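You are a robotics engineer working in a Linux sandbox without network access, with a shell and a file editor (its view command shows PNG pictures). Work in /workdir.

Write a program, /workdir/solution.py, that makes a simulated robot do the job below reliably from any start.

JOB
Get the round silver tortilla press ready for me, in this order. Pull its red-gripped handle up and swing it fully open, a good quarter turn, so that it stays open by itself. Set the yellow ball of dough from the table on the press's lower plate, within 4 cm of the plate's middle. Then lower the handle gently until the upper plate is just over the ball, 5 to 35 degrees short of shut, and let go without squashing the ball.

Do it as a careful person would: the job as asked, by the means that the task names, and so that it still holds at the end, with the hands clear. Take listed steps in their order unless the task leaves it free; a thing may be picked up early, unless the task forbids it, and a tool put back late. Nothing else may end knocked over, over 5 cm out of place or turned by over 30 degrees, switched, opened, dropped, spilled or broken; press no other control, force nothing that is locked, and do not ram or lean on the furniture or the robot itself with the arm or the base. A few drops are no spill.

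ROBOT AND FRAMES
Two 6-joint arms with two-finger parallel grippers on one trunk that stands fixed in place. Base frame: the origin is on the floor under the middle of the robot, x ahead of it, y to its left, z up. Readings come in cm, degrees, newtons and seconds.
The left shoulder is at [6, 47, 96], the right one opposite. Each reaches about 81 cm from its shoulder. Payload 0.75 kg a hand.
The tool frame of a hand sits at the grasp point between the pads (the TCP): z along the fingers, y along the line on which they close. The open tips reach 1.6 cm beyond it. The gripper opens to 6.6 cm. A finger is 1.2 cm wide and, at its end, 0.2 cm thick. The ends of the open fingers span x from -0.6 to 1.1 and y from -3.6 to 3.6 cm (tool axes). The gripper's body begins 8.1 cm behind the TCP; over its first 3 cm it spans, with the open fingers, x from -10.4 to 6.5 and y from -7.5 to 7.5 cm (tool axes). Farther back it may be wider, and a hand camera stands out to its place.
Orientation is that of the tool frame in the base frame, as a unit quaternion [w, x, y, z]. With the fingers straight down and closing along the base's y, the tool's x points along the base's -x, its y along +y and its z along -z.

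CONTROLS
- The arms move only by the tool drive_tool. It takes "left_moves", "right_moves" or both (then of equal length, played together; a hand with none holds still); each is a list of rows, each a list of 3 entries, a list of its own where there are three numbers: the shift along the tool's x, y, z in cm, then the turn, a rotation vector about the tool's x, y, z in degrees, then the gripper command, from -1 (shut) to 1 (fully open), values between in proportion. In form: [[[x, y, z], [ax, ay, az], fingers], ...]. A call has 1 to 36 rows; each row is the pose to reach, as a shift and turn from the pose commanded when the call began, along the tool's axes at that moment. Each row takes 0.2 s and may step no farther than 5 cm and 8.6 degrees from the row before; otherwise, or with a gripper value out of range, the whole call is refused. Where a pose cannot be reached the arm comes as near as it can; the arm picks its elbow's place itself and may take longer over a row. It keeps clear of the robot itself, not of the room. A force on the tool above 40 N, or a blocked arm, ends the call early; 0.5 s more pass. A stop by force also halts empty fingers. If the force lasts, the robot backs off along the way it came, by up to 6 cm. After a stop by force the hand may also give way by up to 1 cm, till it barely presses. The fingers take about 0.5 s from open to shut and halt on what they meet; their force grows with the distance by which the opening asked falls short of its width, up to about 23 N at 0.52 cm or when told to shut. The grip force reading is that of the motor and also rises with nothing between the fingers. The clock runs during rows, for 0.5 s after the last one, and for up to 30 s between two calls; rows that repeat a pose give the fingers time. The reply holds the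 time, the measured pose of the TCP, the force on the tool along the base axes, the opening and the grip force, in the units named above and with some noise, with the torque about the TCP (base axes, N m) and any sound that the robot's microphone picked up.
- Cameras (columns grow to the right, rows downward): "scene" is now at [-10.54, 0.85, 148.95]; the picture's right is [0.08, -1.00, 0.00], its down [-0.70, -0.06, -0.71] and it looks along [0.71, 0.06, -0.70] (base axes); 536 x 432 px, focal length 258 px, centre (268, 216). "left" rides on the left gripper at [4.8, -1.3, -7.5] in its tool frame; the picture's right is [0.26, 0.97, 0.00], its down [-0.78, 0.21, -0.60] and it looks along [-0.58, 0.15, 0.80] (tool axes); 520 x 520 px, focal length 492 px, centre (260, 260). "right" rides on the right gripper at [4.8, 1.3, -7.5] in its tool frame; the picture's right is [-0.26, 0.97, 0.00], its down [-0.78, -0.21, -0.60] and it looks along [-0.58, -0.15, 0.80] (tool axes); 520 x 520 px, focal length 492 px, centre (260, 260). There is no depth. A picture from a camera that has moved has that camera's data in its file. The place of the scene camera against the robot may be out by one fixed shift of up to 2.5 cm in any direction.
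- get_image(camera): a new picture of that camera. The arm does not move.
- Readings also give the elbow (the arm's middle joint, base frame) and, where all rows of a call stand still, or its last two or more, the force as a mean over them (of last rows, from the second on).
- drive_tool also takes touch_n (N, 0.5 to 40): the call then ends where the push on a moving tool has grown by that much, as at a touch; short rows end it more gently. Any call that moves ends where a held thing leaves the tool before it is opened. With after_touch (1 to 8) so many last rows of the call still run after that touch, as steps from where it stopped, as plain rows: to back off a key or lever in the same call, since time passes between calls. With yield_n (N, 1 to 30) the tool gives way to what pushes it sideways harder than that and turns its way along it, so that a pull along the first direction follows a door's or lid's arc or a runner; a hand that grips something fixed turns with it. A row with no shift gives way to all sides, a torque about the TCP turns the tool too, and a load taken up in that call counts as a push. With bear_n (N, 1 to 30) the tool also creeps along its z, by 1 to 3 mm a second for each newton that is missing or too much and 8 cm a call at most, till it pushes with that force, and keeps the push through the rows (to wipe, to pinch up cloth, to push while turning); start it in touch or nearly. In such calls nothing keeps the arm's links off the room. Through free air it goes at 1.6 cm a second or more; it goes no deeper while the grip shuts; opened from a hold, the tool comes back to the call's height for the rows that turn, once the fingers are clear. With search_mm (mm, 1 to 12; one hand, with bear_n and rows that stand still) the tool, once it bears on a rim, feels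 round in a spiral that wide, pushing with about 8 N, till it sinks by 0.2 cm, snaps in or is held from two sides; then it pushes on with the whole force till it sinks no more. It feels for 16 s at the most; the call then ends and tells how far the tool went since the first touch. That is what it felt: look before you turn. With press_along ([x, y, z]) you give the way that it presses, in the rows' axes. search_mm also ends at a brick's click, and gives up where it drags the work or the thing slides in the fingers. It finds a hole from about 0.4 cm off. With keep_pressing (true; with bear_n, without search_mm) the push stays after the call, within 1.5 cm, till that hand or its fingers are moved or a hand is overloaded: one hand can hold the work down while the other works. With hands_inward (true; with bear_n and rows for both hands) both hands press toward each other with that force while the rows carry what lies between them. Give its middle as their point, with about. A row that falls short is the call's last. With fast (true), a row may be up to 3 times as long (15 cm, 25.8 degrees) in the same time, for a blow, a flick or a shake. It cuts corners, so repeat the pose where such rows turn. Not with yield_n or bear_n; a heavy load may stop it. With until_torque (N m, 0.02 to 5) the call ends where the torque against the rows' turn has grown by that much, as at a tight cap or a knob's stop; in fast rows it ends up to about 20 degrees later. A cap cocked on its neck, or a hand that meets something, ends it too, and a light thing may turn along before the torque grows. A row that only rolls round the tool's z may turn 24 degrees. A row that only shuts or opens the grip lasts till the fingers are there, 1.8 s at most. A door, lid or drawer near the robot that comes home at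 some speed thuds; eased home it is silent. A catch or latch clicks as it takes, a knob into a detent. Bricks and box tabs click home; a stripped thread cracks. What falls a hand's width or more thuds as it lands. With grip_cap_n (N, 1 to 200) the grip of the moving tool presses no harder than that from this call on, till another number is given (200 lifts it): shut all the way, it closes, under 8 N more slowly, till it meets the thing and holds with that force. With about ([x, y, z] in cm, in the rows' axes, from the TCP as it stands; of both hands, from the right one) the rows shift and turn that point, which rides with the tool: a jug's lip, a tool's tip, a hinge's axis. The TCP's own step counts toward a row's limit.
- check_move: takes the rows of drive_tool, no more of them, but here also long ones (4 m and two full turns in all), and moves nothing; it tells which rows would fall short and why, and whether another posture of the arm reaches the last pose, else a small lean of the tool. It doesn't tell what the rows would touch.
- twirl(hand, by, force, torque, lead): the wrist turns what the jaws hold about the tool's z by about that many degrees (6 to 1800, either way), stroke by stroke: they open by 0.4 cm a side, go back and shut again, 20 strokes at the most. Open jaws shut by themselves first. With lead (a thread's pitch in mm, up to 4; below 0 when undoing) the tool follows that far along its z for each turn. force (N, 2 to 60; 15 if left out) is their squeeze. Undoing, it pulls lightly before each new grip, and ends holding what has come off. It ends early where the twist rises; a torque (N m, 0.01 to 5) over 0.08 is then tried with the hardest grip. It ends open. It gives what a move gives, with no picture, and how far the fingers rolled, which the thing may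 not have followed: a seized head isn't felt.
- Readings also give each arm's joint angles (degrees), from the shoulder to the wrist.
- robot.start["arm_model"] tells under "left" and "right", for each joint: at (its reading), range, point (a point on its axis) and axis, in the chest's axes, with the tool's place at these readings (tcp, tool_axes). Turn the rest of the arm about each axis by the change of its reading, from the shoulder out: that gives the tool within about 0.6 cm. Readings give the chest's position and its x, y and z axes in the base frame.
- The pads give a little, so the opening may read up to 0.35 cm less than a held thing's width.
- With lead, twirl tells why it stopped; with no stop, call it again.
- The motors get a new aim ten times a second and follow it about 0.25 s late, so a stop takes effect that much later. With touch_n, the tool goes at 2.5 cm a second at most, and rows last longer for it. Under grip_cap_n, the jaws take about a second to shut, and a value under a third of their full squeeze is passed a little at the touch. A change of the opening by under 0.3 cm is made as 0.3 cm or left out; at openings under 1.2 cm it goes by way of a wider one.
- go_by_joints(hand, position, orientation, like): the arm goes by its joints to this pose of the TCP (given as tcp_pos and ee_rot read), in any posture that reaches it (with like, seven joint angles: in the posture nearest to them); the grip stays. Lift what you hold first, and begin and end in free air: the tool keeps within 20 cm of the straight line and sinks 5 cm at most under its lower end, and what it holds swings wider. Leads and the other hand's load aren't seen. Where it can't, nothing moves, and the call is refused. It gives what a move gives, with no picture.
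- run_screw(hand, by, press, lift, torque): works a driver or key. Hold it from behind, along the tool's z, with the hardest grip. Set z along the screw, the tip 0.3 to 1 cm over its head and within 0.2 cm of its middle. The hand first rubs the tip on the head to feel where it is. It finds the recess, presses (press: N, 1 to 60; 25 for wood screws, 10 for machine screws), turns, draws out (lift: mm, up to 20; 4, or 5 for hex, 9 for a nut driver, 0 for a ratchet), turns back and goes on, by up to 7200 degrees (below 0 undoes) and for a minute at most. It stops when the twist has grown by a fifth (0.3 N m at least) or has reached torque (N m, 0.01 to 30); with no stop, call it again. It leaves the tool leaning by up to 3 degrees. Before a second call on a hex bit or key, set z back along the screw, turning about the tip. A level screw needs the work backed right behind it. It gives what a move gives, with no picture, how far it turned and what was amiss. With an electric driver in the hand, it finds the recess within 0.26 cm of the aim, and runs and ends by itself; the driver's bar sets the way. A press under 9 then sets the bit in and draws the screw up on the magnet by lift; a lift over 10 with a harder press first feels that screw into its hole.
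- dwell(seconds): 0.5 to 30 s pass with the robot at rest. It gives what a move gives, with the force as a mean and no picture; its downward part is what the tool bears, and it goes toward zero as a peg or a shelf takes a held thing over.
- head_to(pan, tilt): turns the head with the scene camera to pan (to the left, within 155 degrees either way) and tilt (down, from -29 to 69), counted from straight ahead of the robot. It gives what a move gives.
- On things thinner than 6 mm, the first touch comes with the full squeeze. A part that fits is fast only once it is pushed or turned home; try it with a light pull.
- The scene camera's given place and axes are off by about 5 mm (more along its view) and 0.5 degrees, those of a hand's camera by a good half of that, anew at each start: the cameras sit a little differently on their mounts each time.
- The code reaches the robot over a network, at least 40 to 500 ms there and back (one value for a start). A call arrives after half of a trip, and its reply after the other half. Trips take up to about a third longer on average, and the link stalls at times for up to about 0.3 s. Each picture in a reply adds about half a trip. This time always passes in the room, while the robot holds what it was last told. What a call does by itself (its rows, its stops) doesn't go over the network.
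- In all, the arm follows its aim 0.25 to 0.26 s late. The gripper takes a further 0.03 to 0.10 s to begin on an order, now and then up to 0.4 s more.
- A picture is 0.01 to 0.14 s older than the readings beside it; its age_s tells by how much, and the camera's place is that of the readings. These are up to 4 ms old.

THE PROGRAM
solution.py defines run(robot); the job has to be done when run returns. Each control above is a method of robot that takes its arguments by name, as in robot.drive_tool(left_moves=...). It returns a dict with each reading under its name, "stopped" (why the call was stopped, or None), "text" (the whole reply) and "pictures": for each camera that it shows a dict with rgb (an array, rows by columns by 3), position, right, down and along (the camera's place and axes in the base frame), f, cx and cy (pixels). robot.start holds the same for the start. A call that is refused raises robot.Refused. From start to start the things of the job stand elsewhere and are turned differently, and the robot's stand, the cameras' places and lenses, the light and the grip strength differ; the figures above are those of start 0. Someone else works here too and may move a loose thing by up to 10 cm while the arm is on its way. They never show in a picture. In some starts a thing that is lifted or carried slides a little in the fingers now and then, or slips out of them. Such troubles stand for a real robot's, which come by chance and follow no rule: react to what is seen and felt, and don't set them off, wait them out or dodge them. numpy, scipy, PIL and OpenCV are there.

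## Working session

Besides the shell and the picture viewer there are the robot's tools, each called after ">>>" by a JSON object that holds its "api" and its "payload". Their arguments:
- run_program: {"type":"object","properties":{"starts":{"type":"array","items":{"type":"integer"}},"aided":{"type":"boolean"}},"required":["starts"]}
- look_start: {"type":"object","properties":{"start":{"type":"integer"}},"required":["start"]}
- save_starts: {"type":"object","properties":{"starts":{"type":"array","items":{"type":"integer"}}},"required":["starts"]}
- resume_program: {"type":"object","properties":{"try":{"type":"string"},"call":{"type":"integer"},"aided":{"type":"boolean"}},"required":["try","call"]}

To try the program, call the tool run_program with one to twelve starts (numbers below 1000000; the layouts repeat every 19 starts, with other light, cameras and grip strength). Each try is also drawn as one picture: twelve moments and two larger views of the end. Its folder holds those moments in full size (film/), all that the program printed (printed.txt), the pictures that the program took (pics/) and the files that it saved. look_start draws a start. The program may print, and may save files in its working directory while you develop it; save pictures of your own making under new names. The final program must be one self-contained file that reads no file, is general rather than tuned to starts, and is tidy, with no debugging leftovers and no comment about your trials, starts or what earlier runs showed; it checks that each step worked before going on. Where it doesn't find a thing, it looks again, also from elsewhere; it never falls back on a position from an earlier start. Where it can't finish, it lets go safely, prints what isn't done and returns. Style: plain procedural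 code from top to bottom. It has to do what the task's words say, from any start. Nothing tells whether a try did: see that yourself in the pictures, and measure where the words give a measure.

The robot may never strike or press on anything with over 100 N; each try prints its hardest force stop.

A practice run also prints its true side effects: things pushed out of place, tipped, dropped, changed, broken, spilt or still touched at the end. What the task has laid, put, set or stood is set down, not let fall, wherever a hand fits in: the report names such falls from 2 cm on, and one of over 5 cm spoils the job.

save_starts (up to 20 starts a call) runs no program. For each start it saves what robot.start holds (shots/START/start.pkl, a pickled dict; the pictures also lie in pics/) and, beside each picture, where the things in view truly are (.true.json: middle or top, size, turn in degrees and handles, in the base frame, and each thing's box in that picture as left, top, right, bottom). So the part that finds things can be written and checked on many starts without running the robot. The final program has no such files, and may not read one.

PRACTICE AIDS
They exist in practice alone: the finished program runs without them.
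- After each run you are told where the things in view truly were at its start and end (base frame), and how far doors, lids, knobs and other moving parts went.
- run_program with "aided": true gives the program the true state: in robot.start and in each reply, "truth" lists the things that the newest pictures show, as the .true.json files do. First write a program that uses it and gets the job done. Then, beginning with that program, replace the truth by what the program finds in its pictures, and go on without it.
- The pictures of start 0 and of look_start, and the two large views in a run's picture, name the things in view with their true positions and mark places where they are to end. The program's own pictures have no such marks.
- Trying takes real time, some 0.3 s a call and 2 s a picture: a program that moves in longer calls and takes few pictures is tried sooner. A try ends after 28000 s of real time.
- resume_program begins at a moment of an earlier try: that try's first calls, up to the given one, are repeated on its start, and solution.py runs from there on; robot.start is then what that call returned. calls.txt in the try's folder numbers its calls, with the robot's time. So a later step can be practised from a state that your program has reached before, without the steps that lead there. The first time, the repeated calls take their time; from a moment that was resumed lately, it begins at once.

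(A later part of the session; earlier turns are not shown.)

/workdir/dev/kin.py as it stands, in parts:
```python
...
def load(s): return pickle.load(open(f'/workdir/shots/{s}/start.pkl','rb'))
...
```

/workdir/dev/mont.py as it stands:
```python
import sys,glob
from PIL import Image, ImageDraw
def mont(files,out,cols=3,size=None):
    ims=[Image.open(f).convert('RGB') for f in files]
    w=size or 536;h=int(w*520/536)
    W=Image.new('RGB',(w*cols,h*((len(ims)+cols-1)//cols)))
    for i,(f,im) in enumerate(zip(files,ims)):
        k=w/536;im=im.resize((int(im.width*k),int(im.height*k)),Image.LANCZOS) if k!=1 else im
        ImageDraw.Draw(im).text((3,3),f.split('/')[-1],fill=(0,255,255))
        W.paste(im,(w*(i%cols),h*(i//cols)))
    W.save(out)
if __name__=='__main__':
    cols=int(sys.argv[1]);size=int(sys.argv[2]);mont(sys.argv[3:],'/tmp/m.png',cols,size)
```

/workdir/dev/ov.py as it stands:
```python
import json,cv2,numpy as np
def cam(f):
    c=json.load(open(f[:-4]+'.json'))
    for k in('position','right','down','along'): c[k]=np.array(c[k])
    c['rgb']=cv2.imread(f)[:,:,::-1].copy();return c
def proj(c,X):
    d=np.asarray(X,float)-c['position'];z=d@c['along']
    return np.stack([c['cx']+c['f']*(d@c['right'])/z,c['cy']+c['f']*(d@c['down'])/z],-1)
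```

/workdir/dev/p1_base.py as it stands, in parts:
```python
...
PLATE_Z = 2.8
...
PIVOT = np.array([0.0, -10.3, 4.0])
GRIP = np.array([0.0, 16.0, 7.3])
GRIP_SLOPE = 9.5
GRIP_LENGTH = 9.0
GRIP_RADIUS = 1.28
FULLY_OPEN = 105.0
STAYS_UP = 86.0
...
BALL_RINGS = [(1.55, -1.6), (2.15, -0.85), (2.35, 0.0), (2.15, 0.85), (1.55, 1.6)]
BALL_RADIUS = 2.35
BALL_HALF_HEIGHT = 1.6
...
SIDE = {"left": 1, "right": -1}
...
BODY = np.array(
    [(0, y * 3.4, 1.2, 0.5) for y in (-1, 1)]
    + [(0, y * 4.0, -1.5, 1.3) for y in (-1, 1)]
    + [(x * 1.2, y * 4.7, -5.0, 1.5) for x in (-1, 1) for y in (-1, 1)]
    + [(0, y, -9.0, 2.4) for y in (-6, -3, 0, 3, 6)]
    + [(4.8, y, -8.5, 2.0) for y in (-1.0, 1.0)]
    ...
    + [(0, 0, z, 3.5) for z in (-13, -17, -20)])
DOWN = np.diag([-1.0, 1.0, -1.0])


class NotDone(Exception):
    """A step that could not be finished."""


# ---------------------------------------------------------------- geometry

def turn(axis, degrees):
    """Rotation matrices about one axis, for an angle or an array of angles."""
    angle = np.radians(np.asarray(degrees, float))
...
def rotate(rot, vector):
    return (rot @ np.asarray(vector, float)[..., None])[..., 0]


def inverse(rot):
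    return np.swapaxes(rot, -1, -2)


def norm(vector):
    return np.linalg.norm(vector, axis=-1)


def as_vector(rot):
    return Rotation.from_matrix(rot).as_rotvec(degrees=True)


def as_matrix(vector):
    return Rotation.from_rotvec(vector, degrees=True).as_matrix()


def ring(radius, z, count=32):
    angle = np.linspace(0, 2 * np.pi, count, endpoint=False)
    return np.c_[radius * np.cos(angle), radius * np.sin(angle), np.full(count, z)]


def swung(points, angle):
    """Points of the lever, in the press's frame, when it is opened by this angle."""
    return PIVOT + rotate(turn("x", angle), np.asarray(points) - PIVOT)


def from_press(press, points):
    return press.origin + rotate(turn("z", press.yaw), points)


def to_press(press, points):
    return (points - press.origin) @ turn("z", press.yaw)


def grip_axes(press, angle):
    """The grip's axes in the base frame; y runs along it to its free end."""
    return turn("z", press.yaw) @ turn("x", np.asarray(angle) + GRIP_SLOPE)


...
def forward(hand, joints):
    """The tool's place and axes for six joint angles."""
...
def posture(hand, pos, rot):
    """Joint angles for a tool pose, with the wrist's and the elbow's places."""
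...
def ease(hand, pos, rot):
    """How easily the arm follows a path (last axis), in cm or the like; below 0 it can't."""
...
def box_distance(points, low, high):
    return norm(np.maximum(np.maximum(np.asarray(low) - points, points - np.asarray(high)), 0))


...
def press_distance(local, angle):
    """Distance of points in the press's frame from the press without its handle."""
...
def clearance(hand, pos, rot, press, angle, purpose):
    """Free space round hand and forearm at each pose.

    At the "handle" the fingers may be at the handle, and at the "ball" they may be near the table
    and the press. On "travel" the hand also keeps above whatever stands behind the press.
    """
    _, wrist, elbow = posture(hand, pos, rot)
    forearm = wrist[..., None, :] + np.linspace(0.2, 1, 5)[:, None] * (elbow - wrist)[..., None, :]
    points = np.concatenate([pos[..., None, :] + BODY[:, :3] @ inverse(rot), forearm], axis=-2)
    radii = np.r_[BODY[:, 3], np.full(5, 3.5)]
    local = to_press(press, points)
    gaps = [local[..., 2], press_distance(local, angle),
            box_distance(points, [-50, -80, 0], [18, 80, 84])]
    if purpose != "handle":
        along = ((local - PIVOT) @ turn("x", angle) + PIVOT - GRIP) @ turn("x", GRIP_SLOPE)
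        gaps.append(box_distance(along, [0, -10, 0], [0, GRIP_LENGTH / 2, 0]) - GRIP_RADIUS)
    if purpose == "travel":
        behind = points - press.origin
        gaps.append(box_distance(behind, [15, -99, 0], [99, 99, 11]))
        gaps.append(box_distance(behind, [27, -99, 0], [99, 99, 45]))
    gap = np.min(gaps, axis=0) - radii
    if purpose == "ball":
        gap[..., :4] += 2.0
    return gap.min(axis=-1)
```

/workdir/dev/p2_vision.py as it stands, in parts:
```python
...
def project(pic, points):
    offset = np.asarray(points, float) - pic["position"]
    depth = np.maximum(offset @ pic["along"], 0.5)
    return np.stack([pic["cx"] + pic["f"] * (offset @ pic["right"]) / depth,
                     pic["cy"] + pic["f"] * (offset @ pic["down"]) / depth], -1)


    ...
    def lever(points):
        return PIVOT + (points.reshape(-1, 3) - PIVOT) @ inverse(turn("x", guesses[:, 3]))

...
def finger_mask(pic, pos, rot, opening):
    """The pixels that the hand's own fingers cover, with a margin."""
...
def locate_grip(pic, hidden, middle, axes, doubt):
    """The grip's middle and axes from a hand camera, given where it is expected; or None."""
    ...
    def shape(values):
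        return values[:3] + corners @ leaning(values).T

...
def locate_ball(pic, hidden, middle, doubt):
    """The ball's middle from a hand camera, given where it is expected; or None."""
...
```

```bash
cd /workdir; ls runs/007_start0 runs/007_start0/pics; cat runs/007_start0/printed.txt | cut -c1-260; cd dev; python3 mont.py 3 536 ../runs/007_start0/pics/0{13,16,18}_right.png ../runs/007_start0/pics/0{22,24,27}_right.png
```

```text
runs/007_start0:
calls.txt
film
film.png
pics
printed.txt
solution.py

runs/007_start0/pics:
000_left.json
000_left.png
000_right.json
000_right.png
000_scene.json
000_scene.png
005_left.json
005_left.png
007_left.json
007_left.png
009_left.json
009_left.png
013_right.json
013_right.png
016_right.json
016_right.png
018_right.json
018_right.png
022_right.json
022_right.png
024_right.json
024_right.png
027_right.json
027_right.png
028_scene.json
028_scene.png
030_right.json
030_right.png
032_scene.json
032_scene.png
034_scene.json
034_scene.png
036_scene.json
036_scene.png
038_scene.json
038_scene.png
040_scene.json
040_scene.png
042_right.json
042_right.png
044_right.json
044_right.png
045_scene.json
045_scene.png
047_left.json
047_left.png
t=3.7 right p=[ 30.16 -34.77 107.37] err=[ 0.16  0.23 -0.63] rerr=[-0.5  1.3  0. ] F=[10.3, 7.6, 7.1] T=[-0.19, 0.31, -0.06] w=6.61 g=0.1 q=[26.8, -15.7, 0.0, 104.1, 0.1, 93.1, 26.7]
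t=5.7 left p=[29.2   6.57 99.54] err=[-0.05 -0.08 -0.64] rerr=[0.9 0.6 0. ] F=[5.3, -7.1, 6.3] T=[0.32, 0.09, -0.06] w=6.61 g=0.1 q=[55.0, 16.5, 0.0, 81.4, 12.5, 75.1, 43.1]
  look left lever -0.0 ball ([50.5, -34.7, 77.6], [4.7, 4.7, 3.2], 0)
t=8.0 left p=[27.73 13.55 92.42] err=[-0.18 -0.01 -1.24] rerr=[ 1.7  1.6 -0.1] F=[8.2, -14.6, -0.6] T=[0.15, 0.32, 0.07] w=6.61 g=0.0 q=[54.4, 2.8, 0.0, 115.7, 7.6, 44.0, 33.8]
  look left lever -0.0 ball ([50.5, -34.7, 77.6], [4.7, 4.7, 3.2], 0)
t=10.6 left p=[34.64 19.56 93.16] err=[-0.33  0.26 -0.55] rerr=[ 0.5  0.5 -0.2] F=[-12.9, 7.4, -2.6] T=[-0.03, -0.35, 0.08] w=6.61 g=0.2 q=[34.8, 8.1, 0.0, 107.2, 20.8, 60.6, -33.9]
  look left lever -0.0 ball ([50.5, -34.7, 77.6], [4.7, 4.7, 3.2], 0)
t=12.9 left p=[ 30.11  39.82 108.96] err=[ 0.11 -0.18 -1.04] rerr=[ 0.5  1.8 -0.6] F=[0.5, -1.6, -7.8] T=[-0.22, -0.22, -0.04] w=6.61 g=0.1 q=[16.6, -18.9, 0.0, 103.9, 0.1, 96.9, 15.9]
t=15.8 right p=[ 50.03 -43.59  92.72] err=[-0.47  0.11 -0.47] rerr=[-0.2  1.1 -0. ] F=[-14.7, 2.5, 0.1] T=[-0.01, 0.3, 0.17] w=6.61 g=0.1 q=[-8.3, 22.7, 0.0, 89.5, 30.2, 75.8, -107.7]
  look right lever -0.0 ball ([50.5, -34.7, 77.6], [4.7, 4.7, 3.2], 0)
t=17.7 right p=[ 50.41 -39.46  85.32] err=[-0.09 -0.26 -0.07] rerr=[ 0.1  0.4 -0.1] F=[2.8, -1.2, 5.6] T=[0.05, 0.25, 0.19] w=6.61 g=0.1 q=[-3.2, 28.9, 0.0, 95.0, 34.1, 62.8, -110.9]
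  look right lever -0.0 ball ([50.5, -34.7, 77.6], [4.7, 4.7, 3.2], 0)
t=19.5 right p=[ 50.41 -36.88  81.02] err=[-0.09 -0.18 -0.04] rerr=[-0.   0.2  0. ] F=[2.8, -1.1, 5.6] T=[0.04, 0.22, 0.17] w=6.61 g=0.0 q=[0.2, 33.6, 0.0, 96.6, 36.9, 56.1, -112.6]
  look right lever -0.0 ball ([50.5, -34.7, 77.6], [4.7, 4.7, 3.2], 0)
t=23.1 right p=[ 35.14 -24.99 103.37] err=[ 0.14  0.01 -1.63] rerr=[-1.1  1.9 -0.1] F=[3.0, 0.9, -7.4] T=[0.28, -0.23, 0.02] w=6.61 g=0.0 q=[36.9, 2.8, 0.0, 91.7, 0.3, 87.8, 36.9]
t=25.6 right p=[36.2   5.81 90.96] err=[ 0.01 -0.55 -0.81] rerr=[-1.2  0.6 -0.5] F=[-4.6, -11.3, 4.5] T=[-0.3, 0.06, -0.27] w=6.61 g=0.2 q=[63.8, 29.9, 0.0, 90.4, -44.8, 15.6, 5.6]
  look right lever -0.0 ball ([50.0, -34.2, 77.6], [4.7, 4.7, 3.2], 0)
t=28.1 right p=[39.81 10.74 85.7 ] err=[-0.36 -0.37 -1.01] rerr=[-1.1  0.5  0.2] F=[-7.6, -16.8, 4.4] T=[0.26, -0.06, 0.19] w=6.61 g=0.1 q=[62.4, 45.4, 0.0, 72.8, -36.5, 15.9, -4.0]
  look right lever -0.0 ball ([50.0, -34.2, 77.6], [4.7, 4.7, 3.2], 0)
t=30.2 right p=[42.69 14.32 81.79] err=[-0.46 -0.36 -1.12] rerr=[-1.2  0.5  0.2] F=[-10.2, -21.1, 4.7] T=[0.25, -0.15, 0.14] w=6.61 g=0.1 q=[61.5, 59.1, 0.0, 53.5, -25.9, 20.4, -15.7]
  look right lever -0.0 ball ([50.0, -34.2, 77.6], [4.7, 4.7, 3.2], 0)
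  look scene lever -0.0 ball ([50.0, -34.2, 77.6], [4.7, 4.7, 3.2], 0)
t=33.5 right p=[44.23 13.89 82.46] err=[ 1.08 -0.79 -0.45] rerr=[-0.6 -0.4 -0.7] F=[6.5, 1.6, 3.9] T=[-0.13, 0.18, 0.0] w=2.38 g=23.4 q=[60.3, 59.3, 0.0, 52.3, -26.4, 20.4, -15.8]
  look right lever -0.0 ball ([50.0, -34.2, 77.6], [4.7, 4.7, 3.2], 0)
t=36.1 right p=[43.6  12.57 86.6 ] err=[ 0.45  0.39 -4.68] rerr=[-7.4  0.8  0.2] F=[7.2, 17.8, -15.0] T=[-0.55, -0.17, -0.38] w=2.38 g=23.1 q=[58.4, 49.8, 0.0, 68.7, -61.9, 2.5, 25.9]
    ["right hand out of reach, approached as far as the arm can: row 5 (row 5: the arm can't take that pose from this posture; short by 0.5 cm and 1.0 degrees)"]
  look scene lever 9.3 ball ([50.0, -34.2, 77.6], [4.7, 4.7, 3.2], 0)
t=37.8 right p=[43.69 12.49 86.95] err=[  0.54   7.19 -12.77] rerr=[-31.8   0.8   0.3] F=[9.4, 18.3, -17.3] T=[-0.37, -0.09, -0.26] w=2.36 g=22.9 q=[58.2, 49.4, 0.0, 69.1, -68.5, 2.2, 32.7]
    ["right hand out of reach, approached as far as the arm can: row 1 (row 1: the arm can't take that pose from this posture; short by 1.2 cm and 3.0 degrees)"]
  look scene lever 10.0 ball ([50.0, -34.2, 77.6], [4.7, 4.7, 3.2], 0)
t=39.5 right p=[43.71 12.46 87.22] err=[  0.56  16.95 -17.25] rerr=[-56.5   0.7   0.4] F=[9.1, 17.4, -16.8] T=[-0.28, -0.09, -0.28] w=2.36 g=23.1 q=[58.2, 49.0, 0.0, 69.4, -73.1, 2.1, 37.5]
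    ["right hand out of reach, approached as far as the arm can: row 1 (row 1: the arm can't take that pose from this posture; short by 1.1 cm and 3.0 degrees)"]
  look scene lever 10.4 ball ([50.0, -34.2, 77.6], [4.7, 4.7, 3.2], 0)
t=41.2 right p=[43.73 12.42 87.45] err=[  0.58  25.63 -17.53] rerr=[-76.4   0.8   0.3] F=[10.4, 16.5, -17.4] T=[-0.3, -0.15, -0.24] w=2.36 g=23.2 q=[58.1, 48.7, 0.0, 69.6, -75.5, 2.0, 40.1]
    ["right hand out of reach, approached as far as the arm can: row 1 (row 1: the arm can't take that pose from this posture; short by 1.3 cm and 3.0 degrees)"]
  look scene lever 10.9 ball ([50.0, -34.2, 77.6], [4.7, 4.7, 3.2], 0)
t=42.9 right p=[43.78 12.38 87.75] err=[  0.63  31.13 -15.93] rerr=[-89.    0.8   0.4] F=[10.8, 16.5, -17.5] T=[-0.15, -0.11, -0.11] w=2.36 g=22.9 q=[58.1, 48.4, 0.0, 69.8, -80.2, 2.0, 44.9]
    ["right hand out of reach, approached as far as the arm can: row 1 (row 1: the arm can't take that pose from this posture; short by 1.3 cm and 3.0 degrees)"]
  look scene lever 11.4 ball ([50.0, -34.2, 77.6], [4.7, 4.7, 3.2], 0)
t=45.4 right p=[43.26 12.52 87.54] err=[  0.11  31.27 -16.14] rerr=[-88.6   1.5   1.5] F=[3.6, 6.7, -8.8] T=[-0.11, -0.16, -0.31] w=6.61 g=0.0 q=[58.4, 48.3, 0.0, 70.3, -82.5, 1.5, 48.3]
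    ['heard: thud']
  look right lever -0.0 ball ([50.0, -34.2, 77.6], [4.7, 4.7, 3.2], 0)
t=47.7 right p=[39.11  6.67 90.52] err=[-0.07 29.29 -7.4 ] rerr=[-88.5   1.6   1.8] F=[9.5, 15.1, -6.4] T=[-0.31, 0.25, 0.04] w=6.61 g=0.1 q=[58.9, 33.1, 0.0, 93.1, -166.7, 7.5, 133.0]
  look right lever -0.0 ball ([50.0, -34.2, 77.6], [4.7, 4.7, 3.2], 0)
  look scene lever -0.0 ball ([50.0, -34.2, 77.6], [4.7, 4.7, 3.2], 0)
t=50.6 left p=[33.02 12.51 98.59] err=[-0.24  0.55 -0.59] rerr=[1.3 0.6 0.4] F=[-11.5, 11.3, -3.1] T=[0.3, 0.1, -0.11] w=6.61 g=0.1 q=[44.5, 8.3, 0.0, 96.2, 18.2, 64.1, -21.1]
  look left lever -0.0 ball ([50.0, -34.2, 77.6], [4.7, 4.7, 3.2], 0)
```

View /tmp/m.png

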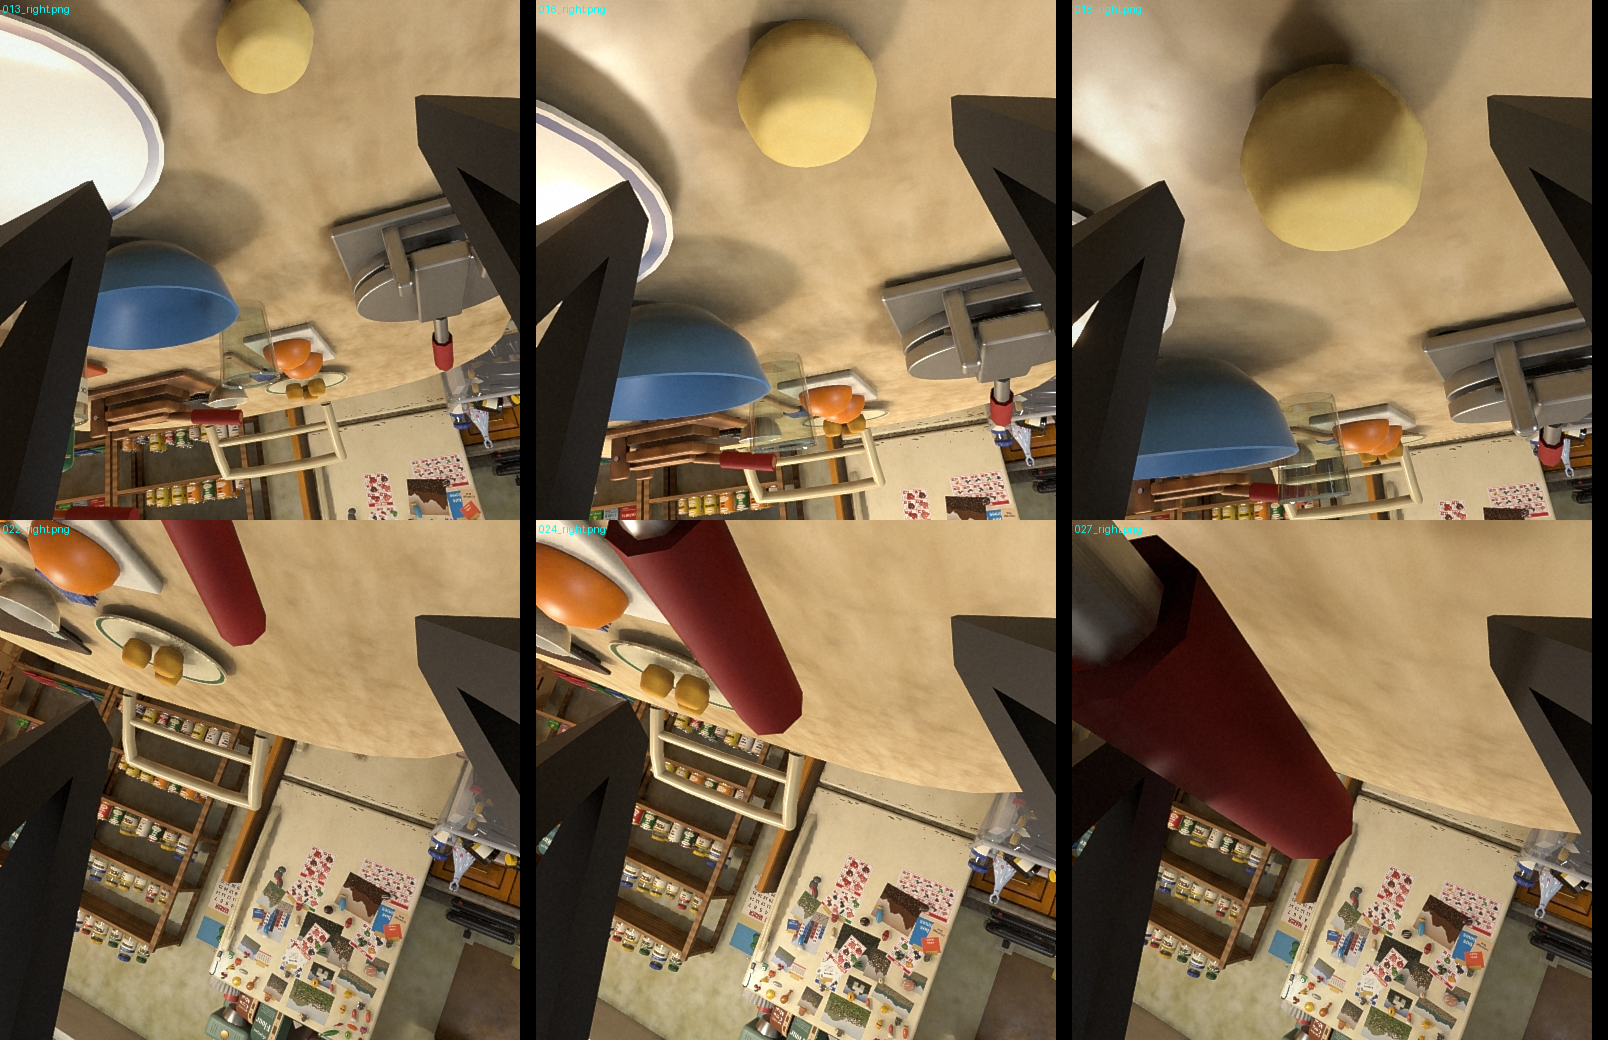

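View /workdir/start0/pics/000_scene.png

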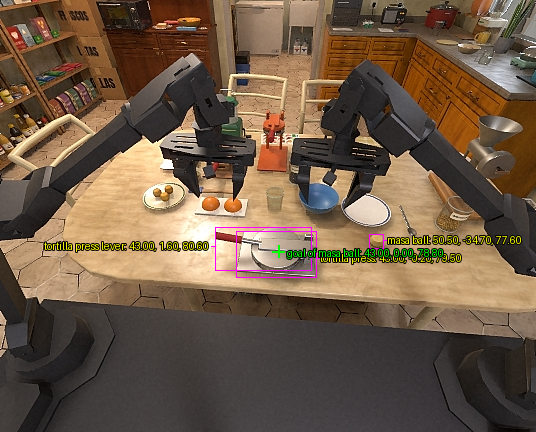

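```bash
cd /workdir/dev; cat ../runs/007_start0/pics/018_right.json; cat > t_hand.py <<'EOF'
import cv2,time,numpy as np
from vis import *
import vis
from ov import cam
def tool(pic,h):
    s=1 if h=='right' else -1
    A=np.array([[-.26*s,.97,0],[-.78,-.21*s,-.6],[-.58,-.15*s,.8]]).T
    B=np.c_[pic['right'],pic['down'],pic['along']]
    R=Rotation.from_matrix(B@np.linalg.inv(A)).as_matrix()
    return pic['position']-R@[4.8,1.3*s,-7.5],R
out=[]
for n in ('013','016','018'):
    pic=cam(f'../runs/007_start0/pics/{n}_right.png');p,R=tool(pic,'right');hid=finger_mask(pic,p,R,6.6)
    t=time.time();b=locate_ball(pic,hid,np.array([51.5,-33,77.6]),4.0);print(n,b,time.time()-t)
    im=pic['rgb'].copy();im[hid]=im[hid]//2+[0,0,80]
    if b is not None:
        barrel = np.vstack([ring(radius, z) for radius, z in BALL_RINGS])
        cv2.polylines(im,[cv2.convexHull(np.round(project(pic,b+barrel)).astype(np.int32))],True,(0,255,0),1)
    out.append(im)
press=SimpleNamespace(origin=np.array([43,0,76.]),yaw=0,angle=0)
for n in ('022','024','027'):
    pic=cam(f'../runs/007_start0/pics/{n}_right.png');p,R=tool(pic,'right');hid=finger_mask(pic,p,R,6.6)
    t=time.time();g=locate_grip(pic,hid,from_press(press,GRIP),grip_axes(press,0),2.0);print(n,g and g[0],g and as_vector(g[1]),time.time()-t)
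    im=pic['rgb'].copy();im[hid]=im[hid]//2+[0,0,80]
    if g is not None:
        octagon = ring(GRIP_RADIUS, 0, 8) @ turn("z", 22.5)
        corners = np.vstack([octagon[:, [0, 2, 1]] + [0, end * GRIP_LENGTH / 2, 0] for end in (-1, 1)])
        cv2.polylines(im,[cv2.convexHull(np.round(project(pic,g[0]+corners@g[1].T)).astype(np.int32))],True,(0,255,0),1)
    out.append(im)
cv2.imwrite('/tmp/m.png',np.vstack([np.hstack(out[:3]),np.hstack(out[3:])])[:,:,::-1])
EOF
cat p1_base.py p2_vision.py > vis.py; python3 t_hand.py
```

```text
{"position": [49.18, -44.7, 84.99], "right": [-0.9657, 0.2229, 0.133], "down": [0.2106, 0.3738, 0.9032], "along": [0.1516, 0.9003, -0.408], "f": 492.0, "cx": 260.0, "cy": 260.0, "age_s": 0.017}013 [ 49.82555163 -34.23291894  78.094103  ] 0.06345343589782715
016 [ 50.20006554 -34.53316774  78.03993184] 0.06724381446838379
018 [ 50.46687751 -34.50498786  77.88488572] 0.07637596130371094
022 [45.78094133 14.615158   81.81425774] [ 4.57975288  0.02176856 -0.26197636] 0.034673452377319336
024 [45.25087258 14.88070059 82.06110097] [ 5.02725533 -0.05401947  0.65010395] 0.09166264533996582
027 None None 0.07199621200561523
```

View /tmp/m.png

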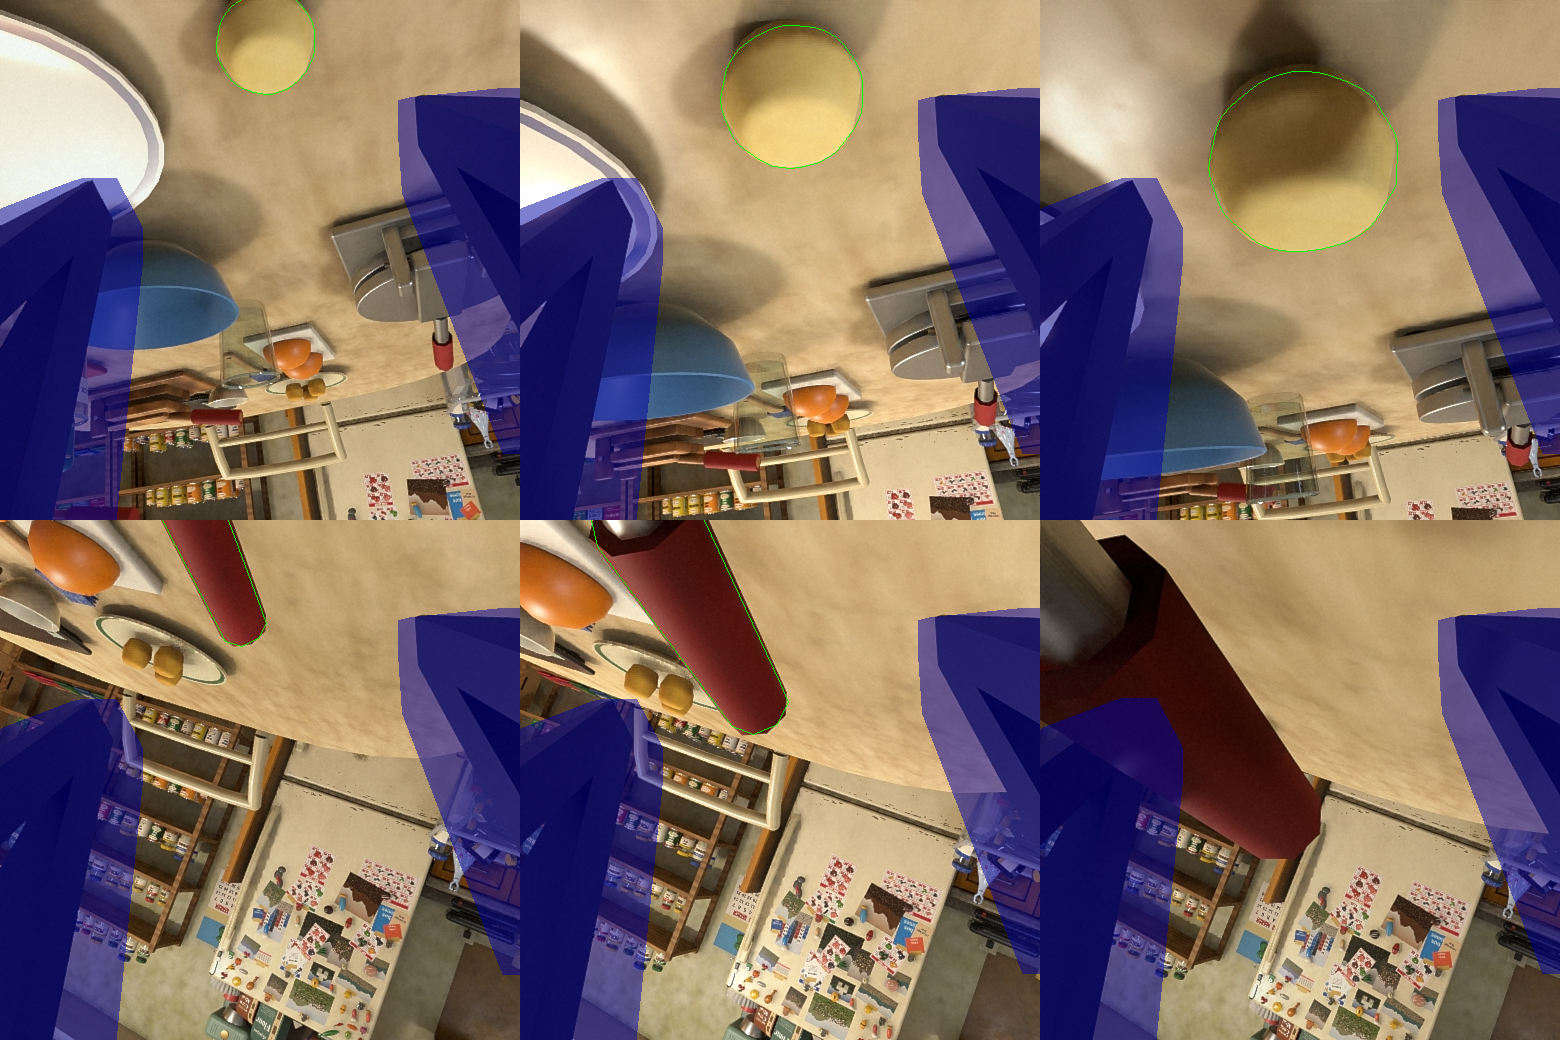

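```bash
cd /workdir/dev; cat > p3_plan.py <<'EOF'
# ---------------------------------------------------------------- planning

def line(start, end, step, degrees=6.0):
    """Poses on the straight way from one pose to another, without the first."""
    twist = as_vector(start[1].T @ end[1])
    count = int(max(norm(end[0] - start[0]) / step, norm(twist) / degrees)) + 1
    shares = np.linspace(0, 1, count + 1)[1:]
    return start[0] + np.outer(shares, end[0] - start[0]), start[1] @ as_matrix(np.outer(shares, twist))


def spaced(pos, rot, step, degrees=6.0):
    """Poses picked from a fine path so that no step is much longer than given."""
    turned = norm(as_vector(inverse(rot[:-1]) @ rot[1:]))
    way = np.r_[0, np.cumsum(np.maximum(norm(np.diff(pos, axis=0)) / step, turned / degrees))]
    shares = np.linspace(0, 1, int(way[-1]) + 4)[1:]
    shares = shares - 0.04 * np.sin(2 * np.pi * shares)
    picks = np.minimum(np.searchsorted(way, shares * way[-1]), len(way) - 1)
    return pos[picks], rot[picks]


def plan_travel(hand, start, goal, press):
    """Poses from one pose to another, joint by joint, round whatever is in the way; or None."""
    rng = np.random.default_rng(0)
    first, last = posture(hand, *start)[0], posture(hand, *goal)[0]
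    vias = [(first + last) / 2]
    for spread in (0.3, 0.6, 1.0):
        vias += list(vias[0] + spread * rng.normal(size=(50, 6)) * [25, 25, 25, 25, 25, 15])
    vias = np.clip(vias, [-30, -60, 30, -170, 14, -170], [90, 66, 160, 170, 122, 170])

    def paths(vias, count):
        s = np.linspace(0, 1, count)[:, None]
        bulge = vias[:, None] - (first + last) / 2
        return forward(hand, first + s * (last - first) + 4 * s * (1 - s) * bulge)

    pos, rot = paths(vias, 25)
    free = clearance(hand, pos, rot, press, press.angle, "travel")
    wanted = np.minimum.reduce([np.full(free.shape, 6.0), free[:, :1] + 0.3 * norm(pos - pos[:, :1]),
                                free[:, -1:] + 0.3 * norm(pos - pos[:, -1:])])
    lack = (wanted - free).max(axis=1)
    outside = np.maximum(np.max(-pos[..., 1] * SIDE[hand], axis=1) - 25, 0)
    best = np.argmin(30 * (lack + outside) + norm(np.diff(pos, axis=1)).sum(axis=1))
    if lack[best] > 3:
        return None
    pos, rot = paths(vias[best:best + 1], 600)
    return spaced(pos[0], rot[0], 2.8)


def on_grip(press, hold, angles):
    """Tool poses that hold the grip at these angles of the lever.

    A hold is (swing round the grip, lean along it, roll, place along it, swing added at the top).
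    """
    swing, lean, roll, along, drift = np.moveaxis(np.asarray(hold, float)[..., None], -2, 0)
    angles = np.atleast_1d(angles)
    axes = grip_axes(press, angles)
    swing = swing + drift * np.clip((angles - 45) / 40, 0, 1)
    rot = axes @ turn("y", -swing) @ turn("x", -lean) @ DOWN @ turn("z", roll + 90)
    middle = from_press(press, swung(GRIP, angles))
    return middle + along[..., None] * axes[..., 1] + GRIP_DEPTH * rot[..., 2], rot


def plan_stroke(press, hands, end, least_swing):
    """The hand and hold that take the lever from where it is to this angle with most to spare."""
    holds = np.array(list(itertools.product(np.arange(least_swing, 91, 7.5), np.arange(-30, 16, 7.5),
                                            (0, 180), (-2.5, 0, 2), (0, 10, 20) if end == STAYS_UP else (0,))))
    stroke = np.linspace(press.angle, end, 12)
    angles = np.r_[stroke[0], stroke[0], stroke, stroke[-1]]
    backs = np.vstack([GRIP_LOOKS, np.zeros((len(stroke), 3)), [0, 0, RETREAT]])
    pos, rot = on_grip(press, holds, angles)
    pos = pos - rotate(rot, backs)
    liking = 0.012 * holds[:, 0] - 0.01 * abs(holds[:, 1]) - 0.1 * abs(holds[:, 3]) - 0.04 * holds[:, 4]
    plans = []
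    for hand in hands:
        spare = ease(hand, pos, rot)
        fit = np.flatnonzero(spare > 0)
        if len(fit):
            free = [clearance(hand, pos[fit, i], rot[fit, i], press, angle, "handle")
                    for i, angle in enumerate(angles)]
            spare = np.minimum(spare[fit], np.min(free, axis=0) - 0.7)
            plans += [(min(s, 2.5) + liking[i], hand, tuple(holds[i])) for i, s in zip(fit, spare) if s > 0]
    return max(plans)[1:] if plans else None


def plan_carry(press, start, grasp, aim):
    """The low way from over the ball to over the plate, as (room to spare, places, axes)."""
    height = max(start[2], aim[2]) + CARRY_HEIGHT
    begin, end = to_press(press, np.r_[start[:2], height]), to_press(press, np.r_[aim[:2], height])
    behind, z = min(begin[1], PIVOT[1] - 14), begin[2]
    routes = [np.linspace(begin, end, 5)]
    routes += [[begin, [begin[0], behind, z], [-front, behind, z], [-front, -3, z], end] for front in (12, 13.5, 15)]
    corners = np.arange(5)
    steps = np.linspace(0, 4, 21)
    headings = np.array([(a, b) for a in range(-180, 181, 15) for b in (0, -20, 20)])
    headings = [np.interp(steps, corners, [0, 0, a, a, a + b]) for a, b in headings]
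    rot = turn("z", headings) @ grasp
    plans = []
    for route in routes:
        way = from_press(press, np.stack([np.interp(steps, corners, c) for c in np.transpose(route)], -1))
        pos = np.broadcast_to(way, rot.shape[:-1])
        spare = ease("right", pos, rot)
        for i in np.flatnonzero(spare > 0):
            free = clearance("right", pos[i], rot[i], press, press.angle, "carry")
            cost = 0.01 * norm(np.diff(way, axis=0)).sum() + 0.002 * abs(np.diff(headings[i])).sum()
            plans.append((min(spare[i], free.min(), 3.0) - cost, way, rot[i]))
    return max(plans, key=lambda plan: plan[0], default=(-9.0, None, None))


def plan_pick(press, ball):
    """The tool's axes for taking the ball, such that it can also be set on the plate; or None."""
    tilt, heading, roll = np.array(list(itertools.product((10, 22, 34, 46), range(0, 360, 15), (0, 180)))).T
    rot = turn("z", heading) @ turn("y", -tilt) @ DOWN @ turn("z", roll)
    backs = np.vstack([BALL_LOOKS, np.zeros(3)])
    rots = np.broadcast_to(rot[:, None], (len(rot), len(backs), 3, 3))
    pos = ball + [0, 0, BALL_LIFT] - rotate(rots, backs)
    spare = np.minimum(ease("right", pos, rots), clearance("right", pos, rots, press, press.angle, "ball").min(axis=1))
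    liking = 0.3 * np.cos(np.radians(heading)) - 0.02 * abs(tilt - 26)
    aim = from_press(press, [0, 0, PLATE_Z + BALL_HALF_HEIGHT + BALL_LIFT])
    plans = []
    for kind in itertools.product(set(tilt), set(roll)):
        score = np.where((tilt == kind[0]) & (roll == kind[1]), np.minimum(spare, 2.5) + liking, -9)
        i = np.argmax(score)
        if spare[i] > 0:
            carry = plan_carry(press, pos[i, -1], rot[i], aim)[0]
            if carry > -1:
                plans.append((score[i] + min(carry, 1.5), i))
    return rot[max(plans)[1]] if plans else None


EOF
python3 - <<'EOF'
s=open('/workdir/dev/p1_base.py').read()
s=s.replace('''DOWN = np.diag([-1.0, 1.0, -1.0])
''','''DOWN = np.diag([-1.0, 1.0, -1.0])

# Grasps. The looks tell where the thing lies in the tool frame while the hand camera finds it.
GRIP_LOOKS = np.array([[-4.0, 0.0, 10.0], [-0.5, 0.0, 4.5]])
GRIP_DEPTH = 0.8
BALL_LOOKS = np.array([[-5.0, 0.0, 12.0], [-1.0, 0.0, 5.5], [0.0, 0.0, 2.0]])
BALL_LIFT = 0.5
BALL_SQUEEZE = 3.5
CARRY_HEIGHT = 1.8
RETREAT = 7.0
''')
old=s[s.index('    At the "handle" the fingers'):]
new='''    At the "handle" the fingers may be at the handle, and at the "ball" their tips may be near the
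    table. To "carry" adds the ball. On "travel" the hand also keeps above what stands behind the press.
    """
    _, wrist, elbow = posture(hand, pos, rot)
    body = np.vstack([BODY, [0, 0, 0.5, BALL_RADIUS]]) if purpose == "carry" else BODY
    forearm = wrist[..., None, :] + np.linspace(0.2, 1, 5)[:, None] * (elbow - wrist)[..., None, :]
    points = np.concatenate([pos[..., None, :] + body[:, :3] @ inverse(rot), forearm], axis=-2)
    radii = np.r_[body[:, 3], np.full(5, 3.5)]
    local = to_press(press, points)
    gaps = [local[..., 2], press_distance(local, angle), box_distance(points, [-50, -80, 0], [18, 80, 84])]
    if purpose != "handle":
        along = ((local - PIVOT) @ turn("x", angle) + PIVOT - GRIP) @ turn("x", GRIP_SLOPE)
        gaps.append(box_distance(along, [0, -10, 0], [0, GRIP_LENGTH / 2, 0]) - GRIP_RADIUS)
    if purpose == "travel":
        behind = points - press.origin
        gaps.append(box_distance(behind, [15, -99, 0], [99, 99, 11]))
        gaps.append(box_distance(behind, [27, -99, 0], [99, 99, 45]))
    gaps = np.array(gaps) - radii
    if purpose == "ball":
        gaps[0, ..., :4] += 3.0
        gaps[1, ..., :4] = 2 * gaps[1, ..., :4] + 0.8
    if purpose == "carry":
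        gaps[:2, ..., [0, 1, len(BODY)]] += 1.0
    return gaps.min(axis=(0, -1))


'''
s=s.replace(old,new)
open('/workdir/dev/p1_base.py','w').write(s)
EOF
cat p1_base.py p2_vision.py p3_plan.py > vis.py
cat > t_plan.py <<'EOF'
import glob,json,time,pickle
from vis import *
j=np.array([[59.7,16.3,46.6,0,117.8,59.7],[55.0, 16.5, 81.4, 12.5, 75.1, 43.1]])
print(forward('left',j)[0],posture('left',*forward('left',j))[0])
print(forward('right',np.array([-8.3, 22.7, 89.5, 30.2, 75.8, -107.7]))[0])
for n in range(19):
    T={t['name']:t for t in json.load(open(f'/workdir/shots/{n}/pics/000_scene.true.json'))['things']}
    O=np.array(T['tortilla press lever']['pivot'])-PIVOT;B=np.array(T['masa ball']['centre'])
    p=SimpleNamespace(origin=O,yaw=0,angle=0);t=time.time()
    a=plan_stroke(p,('left','right'),FULLY_OPEN,30);b=c=None
    if a is None:
        b=plan_stroke(p,('left','right'),STAYS_UP,30);p.angle=84;c=plan_stroke(p,('left','right'),FULLY_OPEN,0)
    p.angle=104;t1=time.time()
    d=plan_stroke(p,('right',),17,45);t2=time.time()
    R=plan_pick(p,B);t3=time.time()
    f=lambda x:x and (x[0][0],*[float(v) for v in x[1]])
    s=None
    if R is not None:
        sp,way,rot=plan_carry(p,B+[0,0,.5],R,O+[0,0,4.9])
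        s=((-R[:,2]).round(2),'cam up' if R[2,0]>0 else 'cam down',round(sp,1),(way[12]-O).round(0),(-rot[12][:,2]).round(2),(-rot[-1][:,2]).round(2))
    print(n,O[:2],f(a),f(b),f(c),'lower',f(d),'\n    ball',(B-O-PIVOT)[:2].round(1),s,'%.1f %.1f %.1f'%(t1-t,t2-t1,t3-t2))
EOF
python3 t_plan.py
```

```text
[[ 26.50463009  11.91053106 116.80799609]
 [ 29.24128361   6.52568836  99.56912771]] [[ 5.97000000e+01  1.63000000e+01  4.66000000e+01 -1.31920749e-15
   1.17800000e+02  5.97000000e+01]
 [ 5.50000000e+01  1.65000000e+01  8.14000000e+01  1.25000000e+01
   7.51000000e+01  4.31000000e+01]]
[ 50.05639608 -43.58567415  92.68266176]
0 [43.  0.] ('r', 60.0, -15.0, 0.0, -2.5, 0.0) None None lower ('r', 60.0, -15.0, 0.0, 0.0, 0.0) 
    ball [  7.5 -24.4] (array([-0.54,  0.14,  0.83]), 'cam down', np.float64(1.5), array([-12., -22.,   7.]), array([-0.54,  0.14,  0.83]), array([-0.54,  0.14,  0.83])) 0.0 0.0 0.3
1 [43.  0.] ('r', 60.0, -15.0, 0.0, -2.5, 0.0) None None lower ('r', 60.0, -15.0, 0.0, 0.0, 0.0) 
    ball [  3.6 -20. ] (array([-0.54,  0.14,  0.83]), 'cam down', np.float64(1.6), array([-14., -19.,   7.]), array([-0.54,  0.14,  0.83]), array([-0.54,  0.14,  0.83])) 0.0 0.0 0.4
2 [38.  0.] ('r', 52.5, -15.0, 0.0, -2.5, 0.0) None None lower ('r', 67.5, 0.0, 0.0, -2.5, 0.0) 
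    ball [ -3.8 -10.9] (array([ 0.26, -0.26,  0.93]), 'cam down', np.float64(-0.2), array([-14., -16.,   7.]), array([-0.37, -0.  ,  0.93]), array([-0.37, -0.  ,  0.93])) 0.0 0.0 0.3
3 [33.  0.] None ('r', 45.0, -15.0, 0.0, 0.0, 0.0) ('r', 90.0, 7.5, 0.0, 0.0, 0.0) lower ('r', 67.5, -7.5, 0.0, 0.0, 0.0) 
    ball [ 8.1 -7.9] None 0.2 0.0 0.4
4 [38. -5.] ('r', 60.0, -7.5, 0.0, 0.0, 0.0) None None lower ('r', 75.0, 7.5, 0.0, 0.0, 0.0) 
    ball [  3.5 -23.1] (array([-0.32,  0.19,  0.93]), 'cam up', np.float64(1.2), array([-14., -21.,   7.]), array([-0.32,  0.19,  0.93]), array([-0.32,  0.19,  0.93])) 0.0 0.0 0.6
5 [43.  5.] None ('l', 67.5, 0.0, 0.0, 0.0, 20.0) ('r', 90.0, 7.5, 180.0, 0.0, 0.0) lower ('r', 52.5, -15.0, 0.0, -2.5, 0.0) 
    ball [ -0.9 -14.3] (array([-0.56, -0.  ,  0.83]), 'cam down', np.float64(1.6), array([-14., -16.,   7.]), array([-0.54,  0.14,  0.83]), array([-0.56, -0.05,  0.83])) 0.1 0.0 0.2
6 [43.  0.] ('r', 60.0, -15.0, 0.0, -2.5, 0.0) None None lower ('r', 60.0, -15.0, 0.0, 0.0, 0.0) 
    ball [  1.4 -26.7] (array([-0.32,  0.19,  0.93]), 'cam up', np.float64(1.4), array([-14., -23.,   7.]), array([-0.36,  0.1 ,  0.93]), array([-0.36,  0.1 ,  0.93])) 0.0 0.0 0.3
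7 [38.  5.] None ('l', 60.0, 0.0, 0.0, 0.0, 20.0) ('r', 90.0, 7.5, 180.0, 0.0, 0.0) lower ('r', 52.5, -15.0, 0.0, -2.5, 0.0) 
    ball [  3.9 -16.3] (array([-0.37, -0.  ,  0.93]), 'cam down', np.float64(1.0), array([-15., -17.,   7.]), array([-0.37, -0.  ,  0.93]), array([-0.37, -0.  ,  0.93])) 0.1 0.0 0.3
8 [43.  5.] None ('l', 67.5, 0.0, 0.0, 0.0, 20.0) ('r', 90.0, 7.5, 180.0, 0.0, 0.0) lower ('r', 52.5, -15.0, 0.0, -2.5, 0.0) 
    ball [ 5.3 -6.7] None 0.1 0.0 0.1
9 [48. -5.] ('r', 67.5, -15.0, 0.0, 0.0, 0.0) None None lower ('r', 75.0, -7.5, 0.0, 2.0, 0.0) 
    ball [ -4.4 -23.9] (array([-0.32,  0.19,  0.93]), 'cam up', np.float64(1.5), array([-15., -22.,   7.]), array([-0.36,  0.1 ,  0.93]), array([-0.36,  0.1 ,  0.93])) 0.0 0.0 0.4
10 [43.  5.] None ('l', 67.5, 0.0, 0.0, 0.0, 20.0) ('r', 90.0, 7.5, 180.0, 0.0, 0.0) lower ('r', 52.5, -15.0, 0.0, -2.5, 0.0) 
    ball [  3.3 -18.5] (array([-0.54,  0.14,  0.83]), 'cam down', np.float64(1.5), array([-14., -18.,   7.]), array([-0.54,  0.14,  0.83]), array([-0.56, -0.05,  0.83])) 0.1 0.0 0.2
11 [43.  0.] ('r', 60.0, -15.0, 0.0, -2.5, 0.0) None None lower ('r', 60.0, -15.0, 0.0, 0.0, 0.0) 
    ball [  1.9 -12.3] (array([-0.36, -0.1 ,  0.93]), 'cam down', np.float64(0.0), array([-14., -16.,   7.]), array([-0.36, -0.1 ,  0.93]), array([-0.36, -0.1 ,  0.93])) 0.0 0.0 0.4
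12 [33.  0.] None ('r', 45.0, -15.0, 0.0, 0.0, 0.0) ('r', 90.0, 7.5, 0.0, 0.0, 0.0) lower ('r', 67.5, -7.5, 0.0, 0.0, 0.0) 
    ball [  4.4 -18.3] (array([-0.56, -0.  ,  0.83]), 'cam down', np.float64(0.1), array([-12., -18.,   7.]), array([-0.56, -0.  ,  0.83]), array([-0.56, -0.  ,  0.83])) 0.2 0.0 0.6
13 [38. -5.] ('r', 60.0, -7.5, 0.0, 0.0, 0.0) None None lower ('r', 75.0, 7.5, 0.0, 0.0, 0.0) 
    ball [  7.4 -20.2] (array([-0.17,  0.04,  0.98]), 'cam up', np.float64(0.8), array([-15., -19.,   7.]), array([-0.15,  0.09,  0.98]), array([-0.15,  0.09,  0.98])) 0.0 0.0 0.7
14 [38.  0.] ('r', 52.5, -15.0, 0.0, -2.5, 0.0) None None lower ('r', 67.5, 0.0, 0.0, -2.5, 0.0) 
    ball [ 5.8 -7.5] None 0.0 0.0 0.2
15 [43.  5.] None ('l', 67.5, 0.0, 0.0, 0.0, 20.0) ('r', 90.0, 7.5, 180.0, 0.0, 0.0) lower ('r', 52.5, -15.0, 0.0, -2.5, 0.0) 
    ball [  0.4 -29. ] (array([-0.54,  0.14,  0.83]), 'cam down', np.float64(1.5), array([-12., -25.,   7.]), array([-0.54,  0.14,  0.83]), array([-0.56, -0.05,  0.83])) 0.2 0.0 0.2
16 [38.  5.] None ('l', 60.0, 0.0, 0.0, 0.0, 20.0) ('r', 90.0, 7.5, 180.0, 0.0, 0.0) lower ('r', 52.5, -15.0, 0.0, -2.5, 0.0) 
    ball [  8.6 -16.3] (array([-0.36, -0.1 ,  0.93]), 'cam down', np.float64(0.9), array([-15., -17.,   7.]), array([-0.37, -0.  ,  0.93]), array([-0.37, -0.  ,  0.93])) 0.2 0.0 0.4
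17 [43.  0.] ('r', 60.0, -15.0, 0.0, -2.5, 0.0) None None lower ('r', 60.0, -15.0, 0.0, 0.0, 0.0) 
    ball [  7.1 -21.9] (array([-0.36,  0.1 ,  0.93]), 'cam up', np.float64(1.4), array([-15., -21.,   7.]), array([-0.36,  0.1 ,  0.93]), array([-0.36,  0.1 ,  0.93])) 0.0 0.0 0.3
18 [43. -5.] ('r', 67.5, -15.0, 0.0, 0.0, 0.0) None None lower ('r', 75.0, 0.0, 0.0, 0.0, 0.0) 
    ball [ -4.8 -10.9] (array([-0.14, -0.54,  0.83]), 'cam down', np.float64(-0.9), array([-15., -16.,   7.]), array([-0.14, -0.54,  0.83]), array([-0.32, -0.46,  0.83])) 0.0 0.0 0.5
```

```bash
cd /workdir/dev; cat > t_near.py <<'EOF'
import json
from vis import *
for n in (3,8,14,2,18,11):
    T={t['name']:t for t in json.load(open(f'/workdir/shots/{n}/pics/000_scene.true.json'))['things']}
    O=np.array(T['tortilla press lever']['pivot'])-PIVOT;ball=np.array(T['masa ball']['centre'])
    press=SimpleNamespace(origin=O,yaw=0,angle=104)
    tilt, heading, roll = np.array(list(itertools.product((10, 22, 34, 40,46,52,58,64), range(0, 360, 10), (0, 180)))).T
    rot = turn("z", heading) @ turn("y", -tilt) @ DOWN @ turn("z", roll)
    backs = np.vstack([BALL_LOOKS, np.zeros(3)])
    rots = np.broadcast_to(rot[:, None], (len(rot), len(backs), 3, 3))
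    pos = ball + [0, 0, BALL_LIFT] - rotate(rots, backs)
    e=ease("right", pos, rots);c=clearance("right", pos, rots, press, press.angle, "ball")
    print(n,(ball-O-PIVOT).round(1))
    s=np.minimum(e,c[:,2:].min(1))
    for i in np.argsort(-s)[:5]: print('   ',tilt[i],heading[i],roll[i],e[i].round(1),c[i].round(1))
EOF
python3 t_near.py
```

```text
3 [ 8.1 -7.9 -2.4]
    34 100 180 7.8 [5.1 5.2 4.7 3.6]
    34 120 180 11.2 [6.2 4.9 4.3 3.6]
    34 80 180 4.2 [3.2 4.9 4.6 3.6]
    34 110 180 9.5 [5.7 5.1 4.5 3.6]
    34 90 180 6.0 [4.2 5.1 4.8 3.6]
8 [ 5.3 -6.7 -2.4]
    34 110 180 6.6 [2.7 3.4 3.2 2.6]
    34 100 180 8.9 [2.1 3.5 3.2 2.5]
    40 90 180 7.8 [2.9 4.4 3.9 2.4]
    40 70 180 3.4 [1.2 3.2 3.3 2.4]
    40 110 180 7.1 [4.4 4.9 3.9 2.4]
14 [ 5.8 -7.5 -2.4]
    34 100 180 8.5 [2.9 4.4 4.1 3.4]
    34 110 180 10.3 [3.4 4.2 4.  3.4]
    34 90 180 6.6 [2.3 4.1 3.8 3.2]
    34 120 180 10.6 [3.9 3.9 3.7 3.1]
    34 80 180 4.8 [1.7 3.6 3.5 3. ]
2 [ -3.8 -10.9  -2.4]
    34 90 180 4.9 [3.3 5.8 5.3 3.6]
    34 100 180 6.4 [2.9 5.5 5.3 3.6]
    34 130 180 10.8 [1.4 4.3 5.3 3.6]
    34 140 180 12.2 [0.9 3.8 4.7 3.6]
    34 120 180 9.4 [1.9 4.7 5.3 3.6]
18 [ -4.8 -10.9  -2.4]
    34 100 180 7.8 [3.3 5.8 5.3 3.6]
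    34 120 180 10.8 [2.3 4.9 5.3 3.6]
    34 140 180 13.1 [1.2 4.  4.4 3.6]
    34 130 180 12.2 [1.7 4.5 5.3 3.6]
    34 90 180 6.3 [3.8 6.2 5.3 3.6]
11 [  1.9 -12.3  -2.4]
    34 130 180 8.8 [4.3 6.6 5.3 3.6]
    34 80 180 5.6 [3.7 6.5 5.3 3.6]
    34 150 180 4.9 [3.9 5.6 5.3 3.6]
    34 140 180 6.7 [4.2 6.3 5.3 3.6]
    34 110 180 10.9 [4.4 7.  5.3 3.6]
```

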